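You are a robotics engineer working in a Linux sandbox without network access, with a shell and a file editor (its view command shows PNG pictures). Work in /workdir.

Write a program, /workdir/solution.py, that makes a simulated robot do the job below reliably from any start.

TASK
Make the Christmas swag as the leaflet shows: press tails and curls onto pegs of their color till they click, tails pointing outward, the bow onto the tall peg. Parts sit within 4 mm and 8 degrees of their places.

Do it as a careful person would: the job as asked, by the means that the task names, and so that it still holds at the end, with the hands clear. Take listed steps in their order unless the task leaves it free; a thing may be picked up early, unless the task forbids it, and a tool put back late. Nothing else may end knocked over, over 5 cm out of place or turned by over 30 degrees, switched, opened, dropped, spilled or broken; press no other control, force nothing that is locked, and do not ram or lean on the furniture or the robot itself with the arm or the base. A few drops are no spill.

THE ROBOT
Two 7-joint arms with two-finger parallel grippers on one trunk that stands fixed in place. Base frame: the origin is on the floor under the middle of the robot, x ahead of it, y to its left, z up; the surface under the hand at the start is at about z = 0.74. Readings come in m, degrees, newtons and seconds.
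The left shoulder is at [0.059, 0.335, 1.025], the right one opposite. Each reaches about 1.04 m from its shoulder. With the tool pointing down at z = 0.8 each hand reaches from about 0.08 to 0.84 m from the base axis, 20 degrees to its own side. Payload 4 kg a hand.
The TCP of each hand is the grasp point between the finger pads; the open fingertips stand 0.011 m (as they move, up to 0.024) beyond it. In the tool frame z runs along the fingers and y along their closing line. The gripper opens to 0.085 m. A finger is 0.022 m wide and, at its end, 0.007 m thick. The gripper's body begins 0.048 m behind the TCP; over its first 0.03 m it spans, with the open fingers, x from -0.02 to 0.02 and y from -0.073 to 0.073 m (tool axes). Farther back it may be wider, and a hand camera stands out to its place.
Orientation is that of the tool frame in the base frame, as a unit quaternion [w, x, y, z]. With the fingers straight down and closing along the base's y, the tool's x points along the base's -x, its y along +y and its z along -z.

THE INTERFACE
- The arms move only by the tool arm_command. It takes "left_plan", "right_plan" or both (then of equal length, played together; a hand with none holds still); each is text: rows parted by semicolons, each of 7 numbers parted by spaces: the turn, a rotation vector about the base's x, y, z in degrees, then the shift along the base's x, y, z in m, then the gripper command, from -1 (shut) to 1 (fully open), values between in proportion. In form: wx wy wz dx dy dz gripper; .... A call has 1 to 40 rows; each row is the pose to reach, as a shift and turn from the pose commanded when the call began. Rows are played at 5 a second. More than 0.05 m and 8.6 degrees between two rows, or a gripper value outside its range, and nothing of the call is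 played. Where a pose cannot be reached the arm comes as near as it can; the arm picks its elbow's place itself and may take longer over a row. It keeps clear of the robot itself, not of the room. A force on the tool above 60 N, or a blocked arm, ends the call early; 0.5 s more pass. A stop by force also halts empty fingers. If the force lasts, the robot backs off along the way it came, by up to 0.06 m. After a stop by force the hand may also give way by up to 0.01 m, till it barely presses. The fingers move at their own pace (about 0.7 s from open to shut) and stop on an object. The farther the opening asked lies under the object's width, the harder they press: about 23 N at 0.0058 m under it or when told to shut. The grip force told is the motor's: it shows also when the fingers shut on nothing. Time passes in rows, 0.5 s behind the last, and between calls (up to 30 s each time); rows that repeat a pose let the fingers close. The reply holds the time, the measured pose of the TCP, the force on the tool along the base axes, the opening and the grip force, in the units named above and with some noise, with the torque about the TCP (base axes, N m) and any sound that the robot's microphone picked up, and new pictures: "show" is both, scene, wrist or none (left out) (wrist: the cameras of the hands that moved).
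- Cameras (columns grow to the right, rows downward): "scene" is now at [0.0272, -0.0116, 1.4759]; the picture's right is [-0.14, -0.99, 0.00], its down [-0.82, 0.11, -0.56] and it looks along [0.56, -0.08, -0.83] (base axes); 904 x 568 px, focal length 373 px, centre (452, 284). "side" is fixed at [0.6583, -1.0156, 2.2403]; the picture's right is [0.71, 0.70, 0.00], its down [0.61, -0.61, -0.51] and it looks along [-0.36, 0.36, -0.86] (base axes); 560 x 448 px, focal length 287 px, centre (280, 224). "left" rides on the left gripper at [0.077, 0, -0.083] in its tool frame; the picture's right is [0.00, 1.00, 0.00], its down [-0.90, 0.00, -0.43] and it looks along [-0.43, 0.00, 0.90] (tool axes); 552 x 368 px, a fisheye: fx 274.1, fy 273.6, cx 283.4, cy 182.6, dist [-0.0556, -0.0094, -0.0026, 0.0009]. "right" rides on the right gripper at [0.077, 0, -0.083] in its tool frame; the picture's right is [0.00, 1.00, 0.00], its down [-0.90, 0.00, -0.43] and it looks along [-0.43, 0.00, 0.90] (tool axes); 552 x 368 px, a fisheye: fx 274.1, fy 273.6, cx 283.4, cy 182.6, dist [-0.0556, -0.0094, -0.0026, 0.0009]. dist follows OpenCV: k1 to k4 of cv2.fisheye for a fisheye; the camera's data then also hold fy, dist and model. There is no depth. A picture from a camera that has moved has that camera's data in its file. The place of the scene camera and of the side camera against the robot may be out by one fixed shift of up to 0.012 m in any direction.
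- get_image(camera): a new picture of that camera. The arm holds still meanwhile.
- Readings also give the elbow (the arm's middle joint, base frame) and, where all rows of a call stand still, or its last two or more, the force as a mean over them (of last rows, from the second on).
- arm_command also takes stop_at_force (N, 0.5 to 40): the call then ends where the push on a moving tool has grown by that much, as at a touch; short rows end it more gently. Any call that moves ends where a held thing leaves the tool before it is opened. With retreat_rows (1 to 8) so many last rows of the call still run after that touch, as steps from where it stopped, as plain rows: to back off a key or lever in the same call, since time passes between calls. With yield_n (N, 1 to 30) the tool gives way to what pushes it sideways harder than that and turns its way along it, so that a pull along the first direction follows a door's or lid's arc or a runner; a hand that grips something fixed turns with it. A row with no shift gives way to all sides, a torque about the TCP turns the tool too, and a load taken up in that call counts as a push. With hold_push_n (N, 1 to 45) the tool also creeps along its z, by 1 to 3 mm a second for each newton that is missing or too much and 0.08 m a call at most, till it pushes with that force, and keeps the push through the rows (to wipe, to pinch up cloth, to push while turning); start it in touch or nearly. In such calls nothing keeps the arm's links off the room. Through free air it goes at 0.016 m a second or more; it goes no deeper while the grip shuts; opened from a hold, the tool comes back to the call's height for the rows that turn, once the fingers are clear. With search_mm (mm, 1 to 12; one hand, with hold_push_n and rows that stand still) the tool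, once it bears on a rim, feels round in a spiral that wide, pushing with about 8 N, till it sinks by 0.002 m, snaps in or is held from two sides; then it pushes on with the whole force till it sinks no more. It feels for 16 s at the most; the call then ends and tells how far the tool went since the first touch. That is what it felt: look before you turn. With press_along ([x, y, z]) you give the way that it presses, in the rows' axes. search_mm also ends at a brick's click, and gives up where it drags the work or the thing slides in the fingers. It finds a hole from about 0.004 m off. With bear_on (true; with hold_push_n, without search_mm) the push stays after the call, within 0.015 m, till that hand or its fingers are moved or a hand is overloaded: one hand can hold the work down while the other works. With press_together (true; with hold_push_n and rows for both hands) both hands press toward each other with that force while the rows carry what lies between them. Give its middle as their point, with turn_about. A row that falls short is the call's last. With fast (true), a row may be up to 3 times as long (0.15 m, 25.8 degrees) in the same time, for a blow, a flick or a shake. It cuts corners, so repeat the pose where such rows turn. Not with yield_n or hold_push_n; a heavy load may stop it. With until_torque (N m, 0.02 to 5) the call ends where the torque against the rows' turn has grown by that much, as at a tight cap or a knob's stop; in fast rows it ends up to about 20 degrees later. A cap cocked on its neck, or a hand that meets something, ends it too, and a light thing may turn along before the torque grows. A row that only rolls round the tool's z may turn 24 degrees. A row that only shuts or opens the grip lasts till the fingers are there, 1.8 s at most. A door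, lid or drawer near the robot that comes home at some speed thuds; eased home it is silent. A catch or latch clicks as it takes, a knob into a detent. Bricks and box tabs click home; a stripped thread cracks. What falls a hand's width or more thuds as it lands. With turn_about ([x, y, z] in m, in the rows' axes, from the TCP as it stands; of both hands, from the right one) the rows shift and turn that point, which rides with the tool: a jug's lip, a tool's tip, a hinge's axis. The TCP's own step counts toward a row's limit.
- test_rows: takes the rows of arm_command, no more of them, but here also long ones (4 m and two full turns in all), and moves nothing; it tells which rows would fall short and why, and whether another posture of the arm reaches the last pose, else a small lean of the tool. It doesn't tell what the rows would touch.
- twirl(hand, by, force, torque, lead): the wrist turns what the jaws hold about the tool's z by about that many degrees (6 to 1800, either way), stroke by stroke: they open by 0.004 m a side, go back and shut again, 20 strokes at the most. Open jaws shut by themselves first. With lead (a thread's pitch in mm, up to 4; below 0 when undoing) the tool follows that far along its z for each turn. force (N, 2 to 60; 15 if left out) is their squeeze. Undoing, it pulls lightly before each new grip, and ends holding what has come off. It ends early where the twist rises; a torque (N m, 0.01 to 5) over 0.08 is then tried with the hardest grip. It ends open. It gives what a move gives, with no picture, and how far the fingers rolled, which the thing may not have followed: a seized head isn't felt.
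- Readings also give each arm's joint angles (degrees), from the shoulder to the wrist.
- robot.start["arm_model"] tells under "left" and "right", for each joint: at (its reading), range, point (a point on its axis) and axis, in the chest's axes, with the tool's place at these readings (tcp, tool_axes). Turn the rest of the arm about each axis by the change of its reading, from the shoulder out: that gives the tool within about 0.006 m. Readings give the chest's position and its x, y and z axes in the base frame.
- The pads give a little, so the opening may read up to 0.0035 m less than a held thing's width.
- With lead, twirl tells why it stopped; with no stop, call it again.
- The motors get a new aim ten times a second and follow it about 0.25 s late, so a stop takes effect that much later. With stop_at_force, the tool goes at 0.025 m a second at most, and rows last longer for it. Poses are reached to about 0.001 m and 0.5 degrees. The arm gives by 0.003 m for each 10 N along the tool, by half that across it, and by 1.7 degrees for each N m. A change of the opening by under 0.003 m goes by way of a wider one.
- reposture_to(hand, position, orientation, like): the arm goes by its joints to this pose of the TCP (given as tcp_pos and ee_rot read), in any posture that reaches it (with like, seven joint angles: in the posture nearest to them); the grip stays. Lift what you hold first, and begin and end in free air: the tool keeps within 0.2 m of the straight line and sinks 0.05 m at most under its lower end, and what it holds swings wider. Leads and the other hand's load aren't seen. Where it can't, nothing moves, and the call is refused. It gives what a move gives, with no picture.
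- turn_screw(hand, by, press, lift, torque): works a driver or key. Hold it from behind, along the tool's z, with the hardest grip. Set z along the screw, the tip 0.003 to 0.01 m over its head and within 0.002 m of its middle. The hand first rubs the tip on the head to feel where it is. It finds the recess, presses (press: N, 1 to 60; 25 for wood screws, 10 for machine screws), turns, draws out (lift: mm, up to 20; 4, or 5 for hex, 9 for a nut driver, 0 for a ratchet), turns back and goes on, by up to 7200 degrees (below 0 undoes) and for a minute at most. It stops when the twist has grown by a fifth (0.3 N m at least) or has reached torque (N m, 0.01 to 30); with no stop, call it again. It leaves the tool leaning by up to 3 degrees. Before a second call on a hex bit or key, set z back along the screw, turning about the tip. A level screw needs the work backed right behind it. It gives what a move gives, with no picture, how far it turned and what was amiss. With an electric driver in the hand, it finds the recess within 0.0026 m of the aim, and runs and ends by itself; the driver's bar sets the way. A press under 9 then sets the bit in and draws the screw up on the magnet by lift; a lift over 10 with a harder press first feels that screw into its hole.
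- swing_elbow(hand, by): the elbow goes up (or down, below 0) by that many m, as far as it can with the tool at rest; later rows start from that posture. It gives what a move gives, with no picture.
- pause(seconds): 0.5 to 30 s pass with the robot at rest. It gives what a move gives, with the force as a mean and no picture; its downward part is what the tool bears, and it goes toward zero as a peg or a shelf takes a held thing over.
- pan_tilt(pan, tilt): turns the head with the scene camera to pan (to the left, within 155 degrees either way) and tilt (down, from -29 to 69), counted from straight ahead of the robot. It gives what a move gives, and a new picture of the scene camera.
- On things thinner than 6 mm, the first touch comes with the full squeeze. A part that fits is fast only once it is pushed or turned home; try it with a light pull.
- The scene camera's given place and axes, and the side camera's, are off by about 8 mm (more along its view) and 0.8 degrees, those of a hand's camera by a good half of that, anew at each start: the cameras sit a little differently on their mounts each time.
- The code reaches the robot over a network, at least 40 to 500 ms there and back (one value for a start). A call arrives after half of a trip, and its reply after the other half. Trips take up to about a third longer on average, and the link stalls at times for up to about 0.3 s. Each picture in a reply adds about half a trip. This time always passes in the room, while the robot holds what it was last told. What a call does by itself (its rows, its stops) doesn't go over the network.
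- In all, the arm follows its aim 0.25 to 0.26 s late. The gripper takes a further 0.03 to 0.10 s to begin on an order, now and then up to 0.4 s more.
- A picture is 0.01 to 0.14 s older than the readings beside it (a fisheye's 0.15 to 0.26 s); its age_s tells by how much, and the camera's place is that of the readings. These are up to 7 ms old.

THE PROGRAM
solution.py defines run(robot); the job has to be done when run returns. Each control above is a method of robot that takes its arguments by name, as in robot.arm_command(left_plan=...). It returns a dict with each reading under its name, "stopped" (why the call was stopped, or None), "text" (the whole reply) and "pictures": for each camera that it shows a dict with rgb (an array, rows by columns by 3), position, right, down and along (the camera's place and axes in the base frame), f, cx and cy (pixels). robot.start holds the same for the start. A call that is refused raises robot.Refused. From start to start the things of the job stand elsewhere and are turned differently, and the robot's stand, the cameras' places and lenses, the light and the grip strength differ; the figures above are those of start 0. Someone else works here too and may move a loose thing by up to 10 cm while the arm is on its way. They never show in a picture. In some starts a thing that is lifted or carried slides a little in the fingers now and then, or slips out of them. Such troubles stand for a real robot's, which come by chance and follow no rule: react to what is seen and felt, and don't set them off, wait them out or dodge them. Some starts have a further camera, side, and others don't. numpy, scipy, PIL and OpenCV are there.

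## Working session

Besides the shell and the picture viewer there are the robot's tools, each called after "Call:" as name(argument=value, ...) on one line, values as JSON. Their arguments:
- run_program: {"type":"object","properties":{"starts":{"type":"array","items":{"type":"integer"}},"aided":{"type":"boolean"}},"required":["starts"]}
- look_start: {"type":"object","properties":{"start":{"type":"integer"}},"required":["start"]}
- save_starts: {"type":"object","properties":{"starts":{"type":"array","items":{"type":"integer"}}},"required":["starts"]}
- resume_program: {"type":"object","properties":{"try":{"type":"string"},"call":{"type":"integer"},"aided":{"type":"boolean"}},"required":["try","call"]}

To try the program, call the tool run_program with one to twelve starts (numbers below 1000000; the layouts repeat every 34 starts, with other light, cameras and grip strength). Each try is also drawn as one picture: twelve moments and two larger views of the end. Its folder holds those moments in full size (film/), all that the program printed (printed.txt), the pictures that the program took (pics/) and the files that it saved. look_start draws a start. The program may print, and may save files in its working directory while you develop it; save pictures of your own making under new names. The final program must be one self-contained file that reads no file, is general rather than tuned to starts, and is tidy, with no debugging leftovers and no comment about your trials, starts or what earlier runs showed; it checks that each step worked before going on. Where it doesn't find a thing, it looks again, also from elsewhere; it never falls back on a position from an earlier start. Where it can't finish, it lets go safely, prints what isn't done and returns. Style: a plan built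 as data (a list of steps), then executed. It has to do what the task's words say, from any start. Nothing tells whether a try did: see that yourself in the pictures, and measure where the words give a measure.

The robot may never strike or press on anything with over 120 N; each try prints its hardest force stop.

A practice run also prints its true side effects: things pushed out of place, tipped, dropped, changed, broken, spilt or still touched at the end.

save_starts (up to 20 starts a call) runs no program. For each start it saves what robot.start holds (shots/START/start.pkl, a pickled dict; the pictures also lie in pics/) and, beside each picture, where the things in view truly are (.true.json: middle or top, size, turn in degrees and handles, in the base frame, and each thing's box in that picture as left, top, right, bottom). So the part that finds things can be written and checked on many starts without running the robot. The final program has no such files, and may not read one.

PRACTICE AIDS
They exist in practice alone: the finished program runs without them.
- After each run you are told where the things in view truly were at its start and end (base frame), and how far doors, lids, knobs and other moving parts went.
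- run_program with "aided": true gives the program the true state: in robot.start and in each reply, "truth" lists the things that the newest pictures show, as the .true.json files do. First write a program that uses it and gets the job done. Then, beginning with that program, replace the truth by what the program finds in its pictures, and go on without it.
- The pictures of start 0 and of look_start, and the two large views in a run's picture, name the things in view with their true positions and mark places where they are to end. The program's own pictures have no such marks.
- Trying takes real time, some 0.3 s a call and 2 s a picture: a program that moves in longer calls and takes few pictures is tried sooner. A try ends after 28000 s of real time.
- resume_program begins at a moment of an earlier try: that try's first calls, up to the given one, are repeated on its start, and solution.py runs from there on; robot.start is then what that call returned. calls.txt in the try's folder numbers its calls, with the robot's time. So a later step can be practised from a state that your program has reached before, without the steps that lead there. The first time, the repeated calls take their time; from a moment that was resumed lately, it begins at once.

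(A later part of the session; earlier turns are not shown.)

```bash
cd /workdir && cat src/p2_vision.py
```

```text
# ---------------------------------------------------------------- pictures

def hand_boxes(opening):
    """The hand as boxes in tool axes: (x from, x to, y from, y to, z from, z to)."""
    pad, tip = opening / 2, 0.024 - 0.013 * (opening / 0.085) ** 2
    finger = [(0.011, pad, pad + 0.007, tip - 0.018, tip),
              (0.011, pad, pad + 0.011, tip - 0.031, tip - 0.018),
              (0.014, pad, pad + 0.016, tip - 0.040, tip - 0.031),
              (0.014, pad, pad + 0.024, tip - 0.050, tip - 0.040),
              (0.019, 0.6 * pad + 0.0035, pad + 0.032, -0.05, tip - 0.050),
              (0.020, 0, max(pad + 0.032, 0.06), -0.09, -0.05)]
    boxes = [(-x, x, side * y0, side * y1, z0, z1) for x, y0, y1, z0, z1 in finger for side in (1, -1)]
    return boxes + [(-0.034, 0.034, -0.04, 0.04, -0.095, -0.075)]


WRIST_BOXES = [(0.055, 0.1, -0.016, 0.016, -0.125, -0.078), (-0.06, 0.06, -0.03, 0.03, -0.145, -0.105),
               (0.03, 0.072, -0.047, 0.047, -0.185, -0.14), (-0.042, 0.042, -0.042, 0.042, -0.36, -0.09)]


def box_points(box, step):
    axes = [span(box[k], box[k + 1], step) for k in (0, 2, 4)]
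    return np.concatenate([grid(*(a[[0, -1]] if k == face else a for k, a in enumerate(axes)))
                           for face in range(3)])


def features(rgb):
    """Brightness and two colour contrasts, all zero on the bare table."""
    level = np.maximum(rgb.mean(-1), 0) + 0.12
    return np.stack([0.35 * np.log(level / 1.12), 0.7 * (rgb[..., 0] - rgb[..., 1]) / level,
                     0.7 * (rgb[..., 1] - rgb[..., 2]) / level], -1)


class View:
    """One picture with its camera. A hand's view also has the tool's pose and the hand, as clouds of points."""

    def __init__(self, picture):
        self.given = np.eye(4)
        self.given[:3] = np.transpose([picture[key] for key in ("right", "down", "along", "position")])
        self.pose = self.given
        self.focal = np.array([picture["f"], picture.get("fy", picture["f"])])
        self.centre = np.array([picture["cx"], picture["cy"]])
        self.lens = picture["dist"] if picture.get("model") == "fisheye" else None
        self.tool, self.hidden = None, []
        self.raw = np.float32(picture["rgb"])

    @property
    def eye(self):
        return self.pose[:3, 3]

    def mask(self):
        """Mark the pixels that neither the lens's rim nor the hidden clouds of points cover."""
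        clear = np.ones(self.raw.shape[:2], np.uint8)
        if self.lens is not None:
            rows, columns = np.indices(clear.shape)
            clear[np.hypot(columns - self.centre[0], rows - self.centre[1]) > 0.95 * self.focal[0]] = 0
        for points in self.hidden:
            cv2.fillConvexPoly(clear, cv2.convexHull(np.int32(np.round(self.project(points)))), 0)
        self.clear = np.float32(cv2.erode(clear, np.ones((5, 5), np.uint8), borderValue=0))
        self.blurred = {}

    def mounted(self, mount, table):
        """Apply the correction of the camera's mount, mask the hand and balance on the table's white."""
        self.pose = self.given @ mount
        self.mask()
        top = grid(span(*table[:, 0], 0.006), span(*table[:, 1], 0.006), [TABLE_Z])
        pixels = self.project(top)
        colours = self.lookup(self.raw, pixels[self.seen(pixels)])
        if len(colours) < 100:
            colours = self.raw.reshape(-1, 3)
        paleness = colours.min(1)
        self.rgb = self.raw / np.float32(np.median(colours[paleness >= np.percentile(paleness, 70)], 0) + 1)
        self.backdrop = np.ones_like(self.rgb)
        return self

    def raster(self, points, cell, corner, size):
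        """For each cell of a raster over the picture, the foremost point near it and how many cells away that is."""
        cells = np.int32(np.round((self.project(points) - corner) / cell))
        order = np.argsort(-np.linalg.norm(points - self.eye, axis=1))
        order = order[((cells[order] >= 0) & (cells[order] < size)).all(1)]
        front = np.full(size, -1)
        front[tuple(cells[order].T)] = order
        gap, nearest = ndimage.distance_transform_edt(front < 0, return_indices=True)
        return front[tuple(nearest)], gap

    def against(self, look, table):
        """The same view, in which only that counts which is over the table and differs from the known look."""
        cell = max(1.0, 0.0035 * self.focal[0] / max(self.eye[2] - TABLE_Z - 0.05, 0.08))
        size = np.int32(np.divide(self.raw.shape[1::-1], cell)) + 2
        front, gap = self.raster(look[:, :3], cell, 0, size)
        rays = self.rays(cell * np.stack(np.indices(size), -1))
        ground = self.eye[:2] + rays[..., :2] * (self.eye[2] - TABLE_Z) / np.maximum(-rays[..., 2:], 1e-3)
        known = np.dstack([np.where(ndimage.binary_closing(gap == 0)[..., None], look[front, 3:], 1.0),
                           ((ground > table[0] + 0.006) & (ground < table[1] - 0.006)).all(-1)])
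        known = cv2.warpAffine(np.float32(known).swapaxes(0, 1), cell * np.eye(2, 3), self.raw.shape[1::-1])
        view = copy.copy(self)
        view.backdrop, view.blurred = np.where(known[..., 3:] > 0.99, known[..., :3], self.rgb), {}
        return view

    def without(self, clouds):
        """The same view with these clouds of points masked as well."""
        view = copy.copy(self)
        view.hidden = self.hidden + clouds
        view.mask()
        return view

    def bent(self, angle):
        k, square = self.lens, angle * angle
        return 1 + square * (k[0] + square * (k[1] + square * (k[2] + square * k[3])))

    def project(self, points, pose=None):
        pose = self.pose if pose is None else pose
        x, y, z = pose[:3, :3].T @ np.reshape(points, (-1, 3)).T - (pose[:3, 3] @ pose[:3, :3])[:, None]
        if self.lens is None:
            scale = 1 / np.maximum(z, 1e-3)
        else:
            radius = np.sqrt(x * x + y * y) + 1e-9
            angle = np.minimum(np.arctan2(radius, z), 1.4)
            scale = angle * self.bent(angle) / radius
        pixels = [across * scale * focal + centre for across, focal, centre in zip((x, y), self.focal, self.centre)]
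        return np.stack(pixels, -1).reshape(*np.shape(points)[:-1], 2)

    def rays(self, pixels):
        flat = (pixels - self.centre) / self.focal
        reach = np.hypot(flat[..., 0], flat[..., 1]) + 1e-9
        angle = np.arctan(reach)
        if self.lens is not None:
            for _ in range(8):
                angle = reach / self.bent(np.minimum(angle, 1.4))
        local = np.concatenate([flat * (np.sin(angle) / reach)[..., None], np.cos(angle)[..., None]], -1)
        return local @ self.pose[:3, :3].T

    @staticmethod
    def lookup(image, pixels):
        flat = np.float32(pixels).reshape(-1, 2)
        padded = np.resize(flat, (len(flat) // 512 + 1, 512, 2))
        values = cv2.remap(image, padded, None, cv2.INTER_LINEAR)
        return values.reshape(-1, *image.shape[2:])[:len(flat)].reshape(*pixels.shape[:-1], *image.shape[2:])

    def seen(self, pixels):
        return self.lookup(self.clear, pixels) > 0.99

    def slant(self, points):
        """How far from straight down the camera looks at these points, in degrees."""
        away = points - self.eye
        return np.degrees(np.arctan2(np.hypot(away[..., 0], away[..., 1]), -away[..., 2]))

    def feature_image(self, blur):
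        """The picture's features less the backdrop's, after a blur (in pixels) that takes nothing from the hand."""
        blur = max(0.5, round(blur * 2) / 2)
        if blur not in self.blurred:
            share = cv2.GaussianBlur(self.clear, (0, 0), blur)[..., None] + 1e-3
            shown, known = (features(cv2.GaussianBlur(image * self.clear[..., None], (0, 0), blur) / share)
                            for image in (self.rgb, self.backdrop))
            self.blurred[blur] = shown - known
        return self.blurred[blur]


# ---------------------------------------------------------------- matching looks to pictures

def standardised(samples):
    samples = samples - np.einsum("npc->nc", samples)[:, None] / samples.shape[1]
    return samples / (np.sqrt(np.einsum("npc,npc->n", samples, samples) / samples[0].size)[:, None, None] + 1e-6)


class Template:
    """How a thing at a pose should appear in one view, kept as points that ride with the thing."""

    def __init__(self, name, pose, view, blur, margin=None):
        grain = 0.0007 if blur < 0.001 else 0.0013 if blur < 0.003 else 0.0025
        look = look_of(name, grain)
        points = carry(pose, look[:, :3])
        depth = np.linalg.norm(points - view.eye, axis=1)
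        pixels_per_m = view.focal[0] / np.median(depth)
        cell = max(1.0, 1.4 * grain * pixels_per_m)
        self.view, self.blur = view, blur * pixels_per_m
        margin = (0.002 + 2 * blur if margin is None else margin) * pixels_per_m / cell
        pixels = view.project(points).clip(-100, np.add(view.raw.shape[1::-1], 100))
        corner = pixels.min(0) - (margin + 3) * cell
        size = np.int32((pixels.max(0) - corner) / cell + margin) + 4
        front, gap = view.raster(points, cell, corner, size)
        behind = view.lookup(view.backdrop, (corner + cell * np.stack(np.indices(size), -1))
                             .clip(0, np.subtract(view.raw.shape[1::-1], 1)))
        before = np.where(ndimage.binary_closing(gap == 0)[..., None], look[front, 3:], behind)
        shown, known = (features(cv2.GaussianBlur(np.float32(image), (0, 0), np.hypot(self.blur, 0.7) / cell))
                        for image in (before, behind))
        kept = np.argwhere(gap <= margin)
        kept = kept[::1 + len(kept) // (3000 if blur < 0.0015 else 1000)]
        rays = view.rays(kept * cell + corner)
        self.points = carry(np.linalg.inv(pose), view.eye + rays * depth[front[tuple(kept.T)], None])
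        self.expected = (shown - known)[tuple(kept.T)]

    def as_seen(self, pose):
        """Expect from now on just what the picture shows of the thing at this pose."""
        found, seen = self.observed(carry(pose, self.points))
        self.points, self.expected = self.points[seen], found[seen]
        return self

    def observed(self, points):
        pixels = self.view.project(points)
        return self.view.lookup(self.view.feature_image(self.blur), pixels), self.view.seen(pixels)

    def scores(self, poses):
        """How well picture and template agree at each pose (1 at best), and the share that is in sight."""
        found, seen = self.observed(carry_each(poses, self.points))
        weight = seen[..., None] / (seen.sum(1)[:, None, None] + 1e-6)
        found_mean, own_mean = (weight * found).sum(1), (weight * self.expected).sum(1)
        found, own = found - found_mean[:, None], self.expected - own_mean[:, None]
        spread = (weight * (found ** 2 + own ** 2)).sum((1, 2)) + 0.5 * ((found_mean - own_mean) ** 2).sum(1)
        return 2 * (weight * found * own).sum((1, 2)) / (spread + 1e-6), seen.mean(1)

    def misfits(self, poses):
        """For each pose, the differences between picture and template where the first pose leaves it in sight."""
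        used = self.observed(carry(poses[0], self.points))[1]
        if used.sum() < 30:
            return np.empty((len(poses), 0, 3))
        pixels = self.view.project(carry_each(poses, self.points[used]))
        found = self.view.lookup(self.view.feature_image(self.blur), pixels)
        return standardised(found) - standardised(self.expected[None, used])


def on_table(pose):
    """The ways in which a thing can move on the table: x and y in mm, the turn in degrees."""
    place = shift(*pose[:3, 3])
    return lambda v: shift(v[0] / 1000, v[1] / 1000) @ place @ turn(z=v[2]) @ np.linalg.inv(place) @ pose


def in_space(pose):
    """All the ways in which a thing can move: shifts in mm, and turns in degrees about a point inside it."""
    place = shift(*carry(pose, (0.01, 0, 0.035)))
    return lambda v: shift(*v[:3] / 1000) @ place @ turn(*v[3:]) @ np.linalg.inv(place) @ pose


def in_fingers(pose):
    """The ways in which a thing can slide between the pads: along the tool's x and z in mm, tilt and turn."""
    return lambda v: shift(v[0] / 1000, 0, v[1] / 1000) @ turn(y=v[2]) @ pose @ turn(z=v[3])


def align(templates, moved, stiffness, rounds=8):
    """The values for which the pose moved(values) makes the templates fit their pictures best.

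    The stiffness holds each value to zero where the pictures say little about it.
    """
    values, probes = np.zeros(len(stiffness)), 0.5 * np.eye(len(stiffness))
    for _ in range(rounds):
        poses = np.array([moved(trial) for trial in [values, *(values + probes), *(values - probes)]])
        error, *others = np.concatenate([template.misfits(poses) for template in templates], 1)
        weight = 1 / np.sqrt(1 + (error ** 2).sum(1, keepdims=True) / 2)
        slopes = (np.subtract(others[:len(values)], others[len(values):]) * weight).reshape(len(values), -1)
        step = -np.linalg.solve(slopes @ slopes.T + np.diag(stiffness),
                                slopes @ (error * weight).ravel() + stiffness * values)
        values = values + np.clip(1.3 * step, -5, 5)
        if abs(step).max() < 0.1:
            break
    return values


def settle(name, pose, views, blurs, margin=None, free=False):
    """Refine a thing's pose, on the table or free in space, coarse to fine. Returns pose, score and share in sight."""
    for blur in blurs:
        templates = [Template(name, pose, view, blur, margin) for view in views]
        moved = in_space(pose) if free else on_table(pose)
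        pose = moved(align(templates, moved, [0.05] * (6 if free else 3)))
    scores, shares = np.transpose([np.ravel(t.scores(pose[None])) for t in templates])
    return pose, scores @ shares / (shares.sum() + 1e-6), shares.max()


def locate_peg(view, name, expected):
    """Where this view shows the foot of a peg that is expected at about that pose, or None."""
    pose = expected
    for blur in (0.002, 0.0007):
        template = Template(name, pose, view, blur, margin=0.0)
        pose = shift(*align([template], lambda v: shift(*v / 1000) @ pose, [0.05] * 2) / 1000) @ pose
    return pose[:3, 3] if template.scores(pose[None])[0][0] > 0.5 and apart(pose, expected) < 0.012 else None


class Finder:
    """Searches a top view made from a picture for one look, at all places and headings."""

    def __init__(self, name, rest, cell=0.004, size=128, headings=range(0, 360, 10)):
        self.name, self.rest, self.cell, self.size, self.headings = name, rest, cell, size, list(headings)
        look = placed(look_of(name, 0.0013), rest)
        look = look[np.argsort(look[:, 2])]
        above = np.ones((2 * size, 2 * size, 3), np.float32)
        above[tuple(np.int32(2 * look[:, :2] / cell + size + 0.5).T)] = look[:, 3:]
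        own = features(cv2.GaussianBlur(above, (0, 0), 1.7))
        own = np.dstack([own, ndimage.binary_dilation(above.min(2) < 0.95, iterations=4)]).astype(np.float32)
        turned = []
        for angle in self.headings:
            warp = cv2.getRotationMatrix2D((size, size), angle, 0.5) - [[0, 0, size // 2], [0, 0, size // 2]]
            layers = cv2.warpAffine(own, warp, (size, size))
            turned.append(np.dstack([layers, (layers[..., :3] ** 2).sum(-1)]))
        self.spectra = np.conj(fft.rfft2(np.fft.ifftshift(turned, (1, 2)), axes=(1, 2)))
        self.energy, self.height = turned[0][..., 4].sum(), TABLE_Z + np.median(look[:, 2])

    def candidates(self, view, middle, table, least):
        """The poses round middle at which the match over the table peaks above least, best first."""
        offsets = (np.arange(self.size) - self.size // 2) * self.cell
        places = grid(middle[0] + offsets, middle[1] + offsets, [self.height]).reshape(self.size, self.size, 3)
        pixels = view.project(places)
        beyond = view.eye + (places - view.eye) * (TABLE_Z - view.eye[2]) / (self.height - view.eye[2])
        seen = view.seen(pixels)
        inside = seen & ((beyond[..., :2] > table[0]) & (beyond[..., :2] < table[1])).all(-1)
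        found = view.lookup(view.feature_image(0.9 * self.cell * view.focal[0] / (view.eye[2] - self.height)), pixels)
        light = ndimage.grey_closing(found[..., 0][nearest_of(inside)], size=int(0.1 / self.cell))
        found[..., 0] -= np.maximum(ndimage.uniform_filter(light, 9), -0.25)
        found *= inside[..., None]
        layers = np.dstack([found, (found ** 2).sum(-1), inside | ~seen])
        spectrum = fft.rfft2(np.float32(layers), axes=(0, 1)) * self.spectra
        energy = 0.9 * fft.irfft2(spectrum[..., 4]) + 0.1 * self.energy
        score = 2 * fft.irfft2(spectrum[..., :3].sum(-1)) / (fft.irfft2(spectrum[..., 3]) + energy)
        best = score.max(0)
        peaks = np.argwhere((best == ndimage.maximum_filter(best, 9)) & (best > least))
        return [shift(*places[i, j, :2], TABLE_Z) @ turn(z=self.headings[score[:, i, j].argmax()]) @ self.rest
                for i, j in sorted(peaks, key=lambda peak: -best[tuple(peak)])]


def find_table(views, fronts, rights):
    """The table's corners, from the steps in brightness at its front and right edges."""
    def best_edge(places, along, axes):
        points = grid(places, along, [TABLE_Z])[:, axes].reshape(len(places), len(along), 3)
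        inward = np.array([0.006, 0, 0])[axes]
        steps = 0
        for view in views:
            light = np.log(view.raw.mean(-1) + 10)
            inner, outer = view.project(points + inward), view.project(points - inward)
            step = np.clip(view.lookup(light, inner) - view.lookup(light, outer), 0, 0.7)
            steps = steps + (step * (view.seen(inner) & view.seen(outer))).sum(1)
        return places[ndimage.gaussian_filter1d(steps, 3).argmax()]

    front = best_edge(span(*fronts, 0.002), span(rights[0], rights[1] + 1, 0.004), [0, 1, 2])
    right = best_edge(span(*rights, 0.002), span(front, front + TABLE_SIZE[0], 0.004), [1, 0, 2])
    return np.array([front, right]) + [[0, 0], TABLE_SIZE]


def find_leaflet(view, table):
    """The leaflet stands at the back of the table and faces the robot. Returns its pose and score."""
    x, y = table[1, 0] - 0.23, table[:, 1].mean()
    template = Template("leaflet", shift(x, y, TABLE_Z), view, 0.012, margin=0.0)
    poses = np.array([shift(x + dx, y + dy, TABLE_Z) @ turn(z=angle) for dx, dy, angle in
                      grid(span(-0.075, 0.075, 0.015), span(-0.21, 0.21, 0.015), span(-12, 12, 6))])
    best = np.concatenate([template.scores(some)[0] for some in np.array_split(poses, 10)]).argmax()
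    return settle("leaflet", poses[best], [view], (0.008, 0.004), margin=0.0)[:2]


def find_frame(view, filled, table):
    """The pose and score of the frame, with the parts that it bears."""
    finder = Finder(filled, np.eye(4), cell=0.008, size=144, headings=range(0, 360, 6))
    poses = finder.candidates(view, table.mean(0), table, 0.1)[:2]
    fits = [settle(filled, pose @ turn(z=flip), [view], (0.008, 0.004))[:2] for pose in poses for flip in (0, 180)]
    return max(fits, key=lambda fit: fit[1], default=(None, 0))


def fit_mount(sights, frame):
    """The camera's mount and the frame's pose that best explain sights: (view, point of the frame, pixel)."""
    moved = on_table(frame)

    def misfit(values):
        mount, pose = shift(*values[:3] / 1000) @ turn(*values[3:6]), moved(values[6:])
        return np.concatenate([view.project(carry(pose, point), view.given @ mount) - pixel
                               for view, point, pixel in sights])

    fit = least_squares(misfit, np.zeros(9), loss="soft_l1", f_scale=0.5)
    return shift(*fit.x[:3] / 1000) @ turn(*fit.x[3:6]), moved(fit.x[6:]), np.sqrt(np.mean(fit.fun ** 2))
```

```bash
cd /workdir && cat src/p3_arms.py
```

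```text
# ---------------------------------------------------------------- the arms

DOWN = turn(y=180)
UPPER_ARM, FOREARM, WRIST, LINK_RADIUS = 0.421, 0.314, 0.31, 0.06
WIDEST = 0.085
PARKED_JOINTS = [0, 15, 0, 60, 0, 55, 0]


class Setback(Exception):
    """Something did not go as planned; the text says what."""


def poses_of(stances):
    """A stance is x, y, z, yaw, lean and roll. At zero angles the fingers point down."""
    stances = np.atleast_2d(stances)
    poses = np.tile(np.eye(4), (len(stances), 1, 1))
    poses[:, :3, :3] = Rotation.from_euler("ZYX", stances[:, 3:], degrees=True).as_matrix()
    poses[:, :3, 3] = stances[:, :3]
    return poses @ DOWN


def stances_of(poses):
    poses = np.reshape(poses, (-1, 4, 4)) @ DOWN
    angles = (np.arctan2(poses[:, 1, 0], poses[:, 0, 0]), np.arcsin(np.clip(-poses[:, 2, 0], -1, 1)),
              np.arctan2(poses[:, 2, 1], poses[:, 2, 2]))
    return np.c_[poses[:, :3, 3], np.degrees(angles).T]


def line_through(stances, stride=0.04, swing=7.0):
    """Evenly spaced stances from the first one, which is left out, through all the others."""
    pieces = []
    for start, end in zip(stances, stances[1:]):
        count = max(np.linalg.norm((end - start)[:3]) / stride, np.linalg.norm((end - start)[3:]) / swing, 1)
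        pieces.append(np.linspace(start, end, int(np.ceil(count)) + 1)[1:])
    return np.concatenate(pieces)


class Arm:
    """One arm: where it is, what it can reach and how it is moved."""

    def __init__(self, robot, name):
        self.robot, self.name = robot, name
        self.side = 1 if name == "left" else -1
        self.shoulder = np.add(robot.start["chest position"], robot.start["arm_model"][name]["point"][1])
        self.read(robot.start)
        self.camera = np.linalg.inv(self.tool) @ View(robot.start["pictures"][name]).given
        self.mount = np.eye(4)
        self.asked, self.heard, self.hold = self.opening, "", None
        self.park = np.array([0.7, self.side * 0.38, 1.3, self.side * 180, 50, 0])
        self.spoilt = np.empty((0, 6))

    def read(self, reply, yaw=None):
        """Take in a reply. The hand's yaw is counted nearest to yaw, else as the last joint suggests."""
        w, x, y, z = reply[self.name + "_ee_rot"]
        self.tool = shift(*reply[self.name + "_tcp_pos"])
        self.tool[:3, :3] = Rotation.from_quat([x, y, z, w]).as_matrix()
        self.opening, self.joints = reply[self.name + "_grip_width"], reply[self.name + "_joint angles"]
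        self.elbow = np.array(reply[self.name + "_elbow"])
        self.aim, self.stance = self.tool, stances_of(self.tool)[0]
        if yaw is None:
            yaw = self.stance[3] + self.side * (180 - self.joints[6] - self.twists(self.stance)[0])
        self.stance[3] = yaw + wrapped(self.stance[3] - yaw)

    # What the arm can do.

    def wrists(self, stances):
        poses = poses_of(stances)
        return poses[:, :3, 3] - WRIST * poses[:, :3, 2] - self.shoulder

    def twists(self, stances):
        """How far the hand is turned against the arm; 180 degrees is the middle of its range."""
        wrists = self.wrists(stances)
        return self.side * (np.atleast_2d(stances)[:, 3] - np.degrees(np.arctan2(wrists[:, 1], wrists[:, 0])))

    def in_range(self, stances):
        """The same stances with their yaw counted within the wrist's range."""
        stances = np.array(stances, float, ndmin=2)
        stances[:, 3] += self.side * 360 * np.ceil((5 - self.twists(stances)) / 360)
        return stances

    def elbows(self, stances, swivel):
        """The elbow from the shoulder, when it is swung outward from its highest place by swivel degrees."""
        wrists = self.wrists(stances)
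        reach = np.linalg.norm(wrists, axis=1, keepdims=True)
        along = wrists / reach
        outward = unit(self.side * np.cross([0, 0, 1], along))
        near = (UPPER_ARM ** 2 - FOREARM ** 2 + reach ** 2) / (2 * reach)
        swivel = np.radians(swivel).reshape(-1, 1)
        across = self.side * np.cross(along, outward) * np.cos(swivel) + outward * np.sin(swivel)
        return along * near + across * np.sqrt(np.maximum(UPPER_ARM ** 2 - near ** 2, 0))

    def widest_elbows(self, stances):
        """The arm swings its elbow outward as the hand twists toward the low end of its range."""
        return self.shoulder + self.elbows(stances, np.interp(self.twists(stances), [20, 240], [50, 5]))

    def strain(self, stances, wall):
        """A cost for each stance, infinite where the arm cannot take it or its elbow might meet the wall.

        The elbow has to stay ahead of the shoulder: an upper arm that passes the upright winds up the shoulder.
        Likewise a hand that stands in line with the forearm, or above that line, tends to wind up the wrist.
        """
        wrists, twists, lean = self.wrists(stances), self.twists(stances), np.atleast_2d(stances)[:, 4]
        reach = np.linalg.norm(wrists, axis=1)
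        elbows = self.elbows(stances, 0)
        fingers = poses_of(stances)[:, :3, 2]
        bend = angle_between(wrists - elbows, fingers)
        droop = (np.cross(unit(wrists - elbows), fingers) * unit(np.cross([0, 0, 1], wrists))).sum(1)
        ahead = (elbows[:, :2] * unit(wrists[:, :2])).sum(1)
        across = np.linalg.norm((wrists + (0, 2 * self.shoulder[1], 0))[:, :2], axis=1)
        cost = (np.interp(twists, [0, 40, 100, 260, 320, 365], [6, 1, 0, 0, 0.5, 5])
                + np.interp(reach, [0.25, 0.29, 0.7, 0.727], [1.5, 0, 0, 1])
                + np.interp(ahead, [0.05, 0.11], [1.5, 0])
                + np.interp(droop, [-0.6, 0, 0.35], [3, 2, 0])
                + np.interp(lean, [-60, -20, 0, 20, 60], [8, 1.2, 0, 0.6, 4]))
        possible = ((reach > 0.252) & (reach < 0.727) & (bend < 110) & (ahead > 0.05) & (across > 0.26)
                    & (abs(twists - 183) < 182) & (abs(lean) < 66)
                    & (self.widest_elbows(stances)[:, 1] < wall - LINK_RADIUS - 0.015))
        return np.where(possible, cost, np.inf)

    @property
    def wound_up(self):
        """Whether the joints have left the posture that all this reckons with."""
        return abs(self.joints[4]) > 95 or self.joints[1] < -5 or abs(self.joints[6]) > 165

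    # Moving it.

    def play(self, stances, **options):
        """Play stances as the rows of one call. True if they ran to their end, False at a touch."""
        poses = poses_of(stances)
        turns = Rotation.from_matrix(poses[:, :3, :3] @ self.aim[:3, :3].T).as_rotvec(degrees=True)
        rows = np.c_[turns, poses[:, :3, 3] - self.aim[:3, 3], np.full(len(poses), 2 * self.asked / WIDEST - 1)]
        plan = "; ".join(" ".join(f"{value:.5f}" for value in row) for row in rows)
        self.reply = self.robot.arm_command(**{self.name + "_plan": plan}, **options)
        self.read(self.reply, (stances[0][3] + stances[-1][3]) / 2)
        self.heard += str(self.reply.get("heard", ""))
        stopped = self.reply["stopped"]
        if self.hold and ("left the tool" in str(stopped) or self.opening < 0.5 * self.hold.width):
            lost, self.hold = self.hold, None
            raise Setback(f"the {lost.name} slipped out of the fingers")
        if stopped and "as much as was asked" not in stopped:
            raise Setback(stopped)
        short = re.search(r"out of reach\D*(\d+)", self.reply["text"])
        if short and not stopped:
            self.aim = poses[min(int(short[1]), len(poses)) - 1]
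            raise Setback(f"the {self.name} arm fell short")
        return not stopped

    def follow(self, stances):
        for first in range(0, len(stances), 12):
            self.play(stances[first:first + 12])
        return True

    def roam(self, stances, wary=False):
        """Follow a long way with an eye on the elbow. If wary, leave off and return False once the arm has wound up."""
        for first in range(0, len(stances), 10):
            if wary and self.wound_up:
                return False
            if self.side > 0 and self.elbow[1] > self.widest_elbows(self.stance)[0, 1] + 0.02:
                self.raise_elbow()
            self.play(stances[first:first + 10])
        return True

    def straight(self, pose, stride=0.02, touch=None):
        """Go straight to a pose near by; with touch, only until the push has grown by that many N."""
        goal = stances_of(pose)[0]
        goal[3] = self.stance[3] + wrapped(goal[3] - self.stance[3])
        stances = line_through([self.stance, goal], stride)
        if touch is None:
            return self.follow(stances)
        return all(self.play(stances[first:first + 36], stop_at_force=touch) for first in range(0, len(stances), 36))

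    def fingers(self, opening):
        self.asked = min(opening, WIDEST)
        self.play([self.stance] * 4)

    def hidden(self):
        return [box_points(box, 0.01) for box in hand_boxes(self.opening)]

    def outlook(self):
        """The hand's camera in tool axes, with the hand and its load masked."""
        view = View(self.robot.start["pictures"][self.name])
        view.pose = self.camera @ self.mount
        return view.without(self.hidden() + ([self.hold.bulk] if self.hold else []))

    def picture(self):
        self.play([self.stance] * 2, show="wrist")
        view = View(self.reply["pictures"][self.name])
        view.tool = view.given @ np.linalg.inv(self.camera)
        view.hidden = [carry(view.tool, points) for points in self.hidden()]
        return view

    def raise_elbow(self):
        with suppress(self.robot.Refused):
            self.read(self.robot.swing_elbow(hand=self.name, by=0.15), self.stance[3])

    def unwind(self):
        """Go by the joints to the easy posture in which the arm waits, high over its side of the table."""
        pose = poses_of(self.park)[0]
        x, y, z, w = Rotation.from_matrix(pose[:3, :3]).as_quat().tolist()
        for attempt, place in enumerate([(0.5, 0.25, 1.08), (0.5, 0.1, 1.1), (0.6, 0.3, 1.15)]):
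            yaw = self.side * 180 if attempt else self.stance[3]
            with suppress(Setback):
                self.roam(line_through([self.stance, np.r_[np.multiply(place, (1, self.side, 1)), yaw, 0, 0]]))
            with suppress(self.robot.Refused):
                return self.read(self.robot.reposture_to(hand=self.name, position=pose[:3, 3].tolist(),
                                                         orientation=[w, x, y, z], like=PARKED_JOINTS))
            self.raise_elbow()
        raise Setback(f"the {self.name} arm does not find its easy posture")
```

```bash
cd /workdir && sed -n 1,300p src/p4_world.py
```

```text
# ---------------------------------------------------------------- parts and ways to grip them

# A grip's pose is that of the tool in the part's axes. The fingers come at it opened by spread more than its width.
Grip = namedtuple("Grip", "pose width spread cost")
Kind = namedtuple("Kind", [
    "bulk", "middle", "radius",
    "turns",     # the turns about its axis with which it may sit on a peg
    "least",     # the lowest score at which it counts as seen
    "grips",
    "rescues",   # further grips, just good enough to lift it out of a tight place
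    "rests",     # the attitudes in which it lies on a bare table, upright first
    "tumbles",   # attitudes in which it may lean on other things
    "rightings"  # tilts from which it falls upright when it is let go
])


def toward(z, yaw, lean, back, aside=0.0):
    """The tool, pointing at this height on a part's axis, with the TCP back from there and aside along its x."""
    return shift(z=z) @ turn(z=yaw) @ turn(y=lean) @ shift(aside, 0, back) @ DOWN


def end_to_end(length, back, spread, bearings):
    """Grips from the side that close along a part's axis."""
    return [Grip(toward(length / 2, yaw, 90, back) @ turn(z=roll), length, spread, 4.0)
            for yaw in bearings for roll in (90, -90)]


def socket_grip(lean, yaw, spread, skew=0, raised=0.0, ahead=0.0):
    """Across a tail's socket from above, with the pads just short of the ribbon.

    A yaw of 180 puts the hand's camera on the ribbon's side, from where it sees the tail slide.
    Pads that close farther ahead, on the root of the ribbon, wedge the tail along till they reach the socket.
    """
    pose = shift(ahead + 0.003) @ toward(0.028, skew, lean, raised + 0.005 + 0.00026 * max(0, -lean), -0.011)
    return Grip(pose @ turn(z=yaw), 0.016, spread,
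                (180 - yaw) / 45 + max(0, lean) / 40 + abs(skew) / 8 + 200 * (raised + ahead))


def tail_grips():
    """Across the socket's tube: from above, or from behind and below."""
    above = [socket_grip(lean, yaw, 0.024) for lean in range(-40, 41, 10) for yaw in (0, 180)]
    below = [Grip(toward(0.012, 0, lean, 0.0145) @ turn(z=yaw), 0.016, 0.024, 1.0)
             for lean in (*range(-210, -120, 15), *range(-120, -89, 5)) for yaw in (0, 180)]
    return above + below


def tail_rescues():
    ways = grid(range(-60, 46, 15), (0, 180))
    narrow = [socket_grip(*way, 0.01, skew, raised)
              for way in ways for skew in range(-30, 31, 15) for raised in (0, 0.007, 0.014)]
    wedging = [socket_grip(*way, 2 * ahead + 0.02, raised=raised, ahead=ahead)
               for way in ways for ahead in (0.015, 0.028) for raised in (0, 0.007)]
    below = [Grip(toward(0.012, yaw, lean, back) @ turn(z=roll), 0.016, 0.01, 1 + 100 * back)
             for yaw in range(-60, 61, 30) for lean in range(-210, -74, 15) for back in (0.0145, 0.02)
             for roll in (0, 180)]
    return narrow + wedging + below + end_to_end(0.034, 0.0145, 0.014, range(45, 316, 15))


def curl_grips():
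    """Round the rolls: at their top, or at their middle from the side. Between other curls, with the fingertips."""
    full = [Grip(toward(np.interp(abs(lean), [0, 45, 75], [0.072, 0.06, 0.052]), yaw, lean,
                        np.interp(abs(lean), [15, 75], [0, 0.006])), 0.052, 0.014, abs(wrapped(yaw, 90)) / 150)
            for lean in range(-120, 121, 15) for yaw in range(0, 360, 15)]
    return full + [Grip(toward(0.083, yaw, 0, 0), 0.052, 0.014, 1.5) for yaw in range(0, 360, 15)]


def curl_rescues():
    return [Grip(toward(z, yaw, lean, back), 0.052, 0.008, 1 + 100 * back)
            for z in (0.026, 0.04, 0.055, 0.07) for back in (0.008, 0.016)
            for yaw in range(0, 360, 15) for lean in range(-165, 181, 15)
            if 0.016 < z + (back - 0.015) * np.cos(np.radians(lean)) < 0.074 and (abs(lean) > 45 or z > 0.06)
            and (abs(lean) < 135 or z < 0.03)] + end_to_end(0.078, 0.016, 0.007, range(0, 360, 15))


def bow_grips(leans, spread):
    """By the topmost loop, along it or across it."""
    return [Grip(toward(0.083, yaw, lean, 0.015 + 0.00015 * abs(lean)), 0.022 if yaw % 180 else 0.030, spread,
                 0.5 if yaw % 180 else 0.0) for lean in leans for yaw in range(0, 360, 90)]


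def tipped(tilts, sides):
    return [turn(y=angle) @ turn(z=side) for angle in tilts for side in sides]


TAIL = Kind(TAIL_BULK, (0.043, 0, 0.02), 0.062, (0,), 0.6, tail_grips(), tail_rescues(),
            [np.eye(4), turn(y=169)], tipped((40, 90, 135), range(0, 360, 45)), (0, 40, 50, 58))
CURL = Kind(CURL_BULK, (0, 0, 0.045), 0.03, (0, 90, 180, 270), 0.55, curl_grips(), curl_rescues(),
            [np.eye(4), turn(y=90)], tipped((30, 60, 90, 120, 150, 180), (0, 45, 135)), (0,))
BOW = Kind(BOW_BULK, (0, 0, 0.05), 0.077, (0,), 0.55, bow_grips(range(-40, 41, 10), 0.022),
           bow_grips(range(-60, 61, 10), 0.012), [np.eye(4)], tipped((25, 50), range(0, 360, 45)), (0,))
KINDS = {"dotted tail": TAIL, "striped tail": TAIL, "jute curl": CURL, "red curl": CURL, "bow": BOW}
PIN_GRIPS = [Grip(toward(0.027, yaw, 0, 0), 0.005, 0.015, 0.0) for yaw in (-90, 90)]


def laid(kind, attitude):
    """The pose in which a part, turned so, touches the level of the origin and has its middle above it."""
    return shift(*-carry(attitude, kind.middle)[:2], -carry(attitude, kind.bulk)[:, 2].min()) @ attitude


@dataclass(eq=False)
class Part:
    """A loose part; slant and score belong to the picture that gave its pose."""
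    name: str
    pose: np.ndarray
    slant: float = 90.0
    score: float = 0.0

    @property
    def kind(self):
        return KINDS[self.name]

    @property
    def middle(self):
        return carry(self.pose, self.kind.middle)

    @property
    def bulk(self):
        return carry(self.pose, self.kind.bulk)

    @property
    def sure(self):
        return self.score > self.kind.least + 0.15

    def overlaps(self, other):
        return np.linalg.norm((self.middle - other.middle)[:2]) < 0.6 * (self.kind.radius + other.kind.radius)

    def coincides(self, other):
        return np.linalg.norm(self.middle - other.middle) < 0.025


@dataclass
class Hold:
    """A part in the fingers: its pose in tool axes and how it looked when it was gripped."""
    name: str
    pose: np.ndarray
    width: float
    imprint: list = None

    @property
    def bulk(self):
        return carry(self.pose, KINDS[self.name].bulk[::7])

    def learn(self, view):
        """Take the first look at the part in the fingers, whose pads have centred and aligned its axis.

        Where the part's look says too little about how it sits, later pictures are compared with this one.
        """
        axis = self.pose[:3, 2]
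        if abs(axis[1]) < 0.7:
            self.pose = turn(*np.degrees(np.cross(axis, unit(axis * (1, 0, 1))))) @ self.pose
            self.pose[1, 3] = 0
        kind, pose = KINDS[self.name], view.tool @ self.pose
        if kind is BOW or kind is TAIL and self.pose[0, 0] > 0.5 and self.pose[2, 2] < -0.5:
            self.follow(view)
        else:
            self.imprint = [Template(self.name, pose, view, blur, margin=0.0).as_seen(pose) for blur in (0.003, 0.0009)]

    def follow(self, view):
        """Find how the part sits in the fingers by now. False if it cannot be made out."""
        pose = self.pose
        for stage, blur in enumerate((0.004, 0.002, 0.0009)):
            if self.imprint:
                template = self.imprint[stage > 0]
                template.view = view
            else:
                template = Template(self.name, view.tool @ pose, view, blur, margin=0.0)
            slid = in_fingers(pose)
            pose = slid(align([template], lambda values: view.tool @ slid(values), [1, 1, 0.3, 0.3]))
        before, after = template.scores(view.tool @ np.array([self.pose, pose]))[0]
        if after > max(0.45, before + 0.02):
            self.pose = pose
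        return max(before, after) > 0.45


@lru_cache(None)
def hand_bulk(opening):
    return np.concatenate([box_points(box, 0.005) for box in hand_boxes(opening)]
                          + [box_points(box, 0.011) for box in WRIST_BOXES])


class Terrain:
    """The height of all that stands on or by the table, widened by each of a few margins."""
    CELL, CORNER, SHAPE = 0.002, np.array([-0.1, -1.1]), np.array([650, 1100])
    MARGINS = np.array([0.002, 0.004, 0.008, 0.014, 0.024])

    def __init__(self, points, table):
        self.heights = np.full(self.SHAPE, TABLE_Z, np.float32)
        np.maximum.at(self.heights.ravel(), self.cells(points), np.float32(points[:, 2]))
        self.wall = table[1, 1] + WALL_GAP
        back, left = np.unravel_index(self.cells(table[1] + WALL_GAP - 0.008), self.SHAPE)
        self.heights[back:], self.heights[:, left:] = 2, 2
        layers = [self.heights]
        for size in 2 * np.int32(np.round(np.diff(self.MARGINS, prepend=0) / self.CELL)) + 1:
            layers.append(cv2.dilate(layers[-1], cv2.getStructuringElement(cv2.MORPH_ELLIPSE, (size, size))))
        self.widened = [layer.ravel() for layer in layers[1:]]

    def cells(self, points):
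        rows, columns = (np.int32((points[..., k] - self.CORNER[k]) / self.CELL).clip(0, self.SHAPE[k] - 1)
                         for k in (0, 1))
        return rows * self.SHAPE[1] + columns

    def under(self, poses, bulk):
        """The cells under the bulk's points at each pose, and the heights of these points."""
        points = (np.float32(poses[:, :3, :3]) @ np.float32(bulk.T) + np.float32(poses[:, :3, 3:])).swapaxes(1, 2)
        return self.cells(points), points[..., 2]

    def intrusion(self, poses, bulk):
        """For each pose, the summed depth of those points of the bulk that lie inside something."""
        cells, heights = self.under(poses, bulk)
        return np.maximum(self.heights.ravel()[cells] - heights, 0).sum(1)

    def room(self, poses, bulk, above=0.004):
        """For each pose, the widest margin that the bulk keeps to all sides while it stays above everything."""
        cells, heights = self.under(poses, bulk)
        floors = heights - above
        close = np.nonzero(self.widened[-1][cells] >= floors)
        room = np.full(len(poses), self.MARGINS[-1])
        for narrower, layer in zip([*self.MARGINS[-2::-1], 0], self.widened[::-1]):
            room[close[0][layer[cells[close]] >= floors[close]]] = narrower
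        return room

    def hides(self, eye, points):
        along = points[:, None] + np.linspace(0.03, 0.7, 30)[:, None] * (eye - points)[:, None]
        return (self.heights.ravel()[self.cells(along)] > along[..., 2] + 0.012).any(1)


# ---------------------------------------------------------------- what is where

def gap_between(points, others):
    """How near two clouds of points come to each other, seen from above."""
    return cKDTree(others[:, :2]).query(points[:, :2])[0].min()


class Scene:
    """The table, the leaflet, the frame with its filled pegs and the loose parts, as last seen."""

    def __init__(self, table, leaflet, frame):
        self.table, self.leaflet, self.frame, self.first_frame = table, leaflet, frame, frame
        self.filled, self.loose, self.bare_frame = (), [], look_of((), 0.0025)
        self.finders = [Finder(name, laid(kind, rest)) for name, kind in KINDS.items() for rest in kind.rests]

    def seat(self, peg):
        return self.frame @ seat_of(peg)

    def part_on(self, peg):
        return Part(PART_FOR[peg.colour], self.seat(peg))

    def seated(self):
        return [self.part_on(peg) for peg in self.filled]

    def free_pegs(self):
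        return [peg for peg in PEGS if peg not in self.filled]

    def fill(self, peg):
        self.filled += (peg,)
        self.loose = [part for part in self.loose if self.peg_for(part)]

    def peg_for(self, part):
        return next((peg for peg in self.free_pegs() if PART_FOR[peg.colour] == part.name), None)

    def terrain(self, *without):
        """All obstacles but the given parts and pegs."""
        bulks = [carry(self.leaflet, LEAFLET_BULK), carry(self.frame, FRAME_BULK)]
        bulks += [part.bulk for part in self.loose + self.seated() if part not in without]
        bulks += [carry(self.frame @ shift(peg.x, peg.y), look_of(peg.colour, 0.0013)[:, :3])
                  for peg in self.free_pegs() if peg not in without]
        return Terrain(np.concatenate(bulks), self.table)

    def on_frame(self, part):
        """Whether the part's lowest points are over the frame."""
        low = part.bulk[part.bulk[:, 2] < part.bulk[:, 2].min() + 0.004]
        return gap_between(low, carry(self.frame, FRAME_BULK[::5])) < 0.003

    def behind_leaflet(self, part):
        depth, across, _ = carry(np.linalg.inv(self.leaflet), part.middle)
        return depth > 0.07 and abs(across) < 0.215

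    def stands_free(self, part):
        return part.sure and tilt(part.pose) < 1 and abs(part.pose[2, 3] - TABLE_Z) < 0.001 and not self.on_frame(part)

    def blockers(self, peg):
        """The loose parts that lie on the frame or leave no room for the peg's part and the fingers."""
        seat = self.part_on(peg)
        return [part for part in self.loose if self.on_frame(part) or gap_between(part.bulk[::9], seat.bulk[::9]) < 0.008
                or gap_between(part.bulk[::9], seat.pose[None, :3, 3]) < 0.045]

    def crowding(self, least):
        """How far the frame has to come toward the robot till the parts on it keep this far from the leaflet."""
        terrain, ways = Terrain(carry(self.leaflet, LEAFLET_BULK), self.table), span(0, 0.12, 0.003)
        bulk = np.concatenate([self.part_on(peg).bulk[::9] for peg in self.free_pegs()])
        return ways[np.argmax(terrain.room(np.array([shift(-way) for way in ways]), bulk) >= least)]

    def free_spots(self, kind, terrain):
        """Places on the table with room for a part and clear of all seats, the roomiest first."""
        free = np.zeros(terrain.SHAPE, np.uint8)
        rows, columns = np.unravel_index(terrain.cells(self.table), terrain.SHAPE)
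        free[rows[0]:rows[1], columns[0]:columns[1]] = 1
        free[terrain.heights > TABLE_Z + 0.002] = 0
        for peg in self.free_pegs():
            seat = self.part_on(peg)
```

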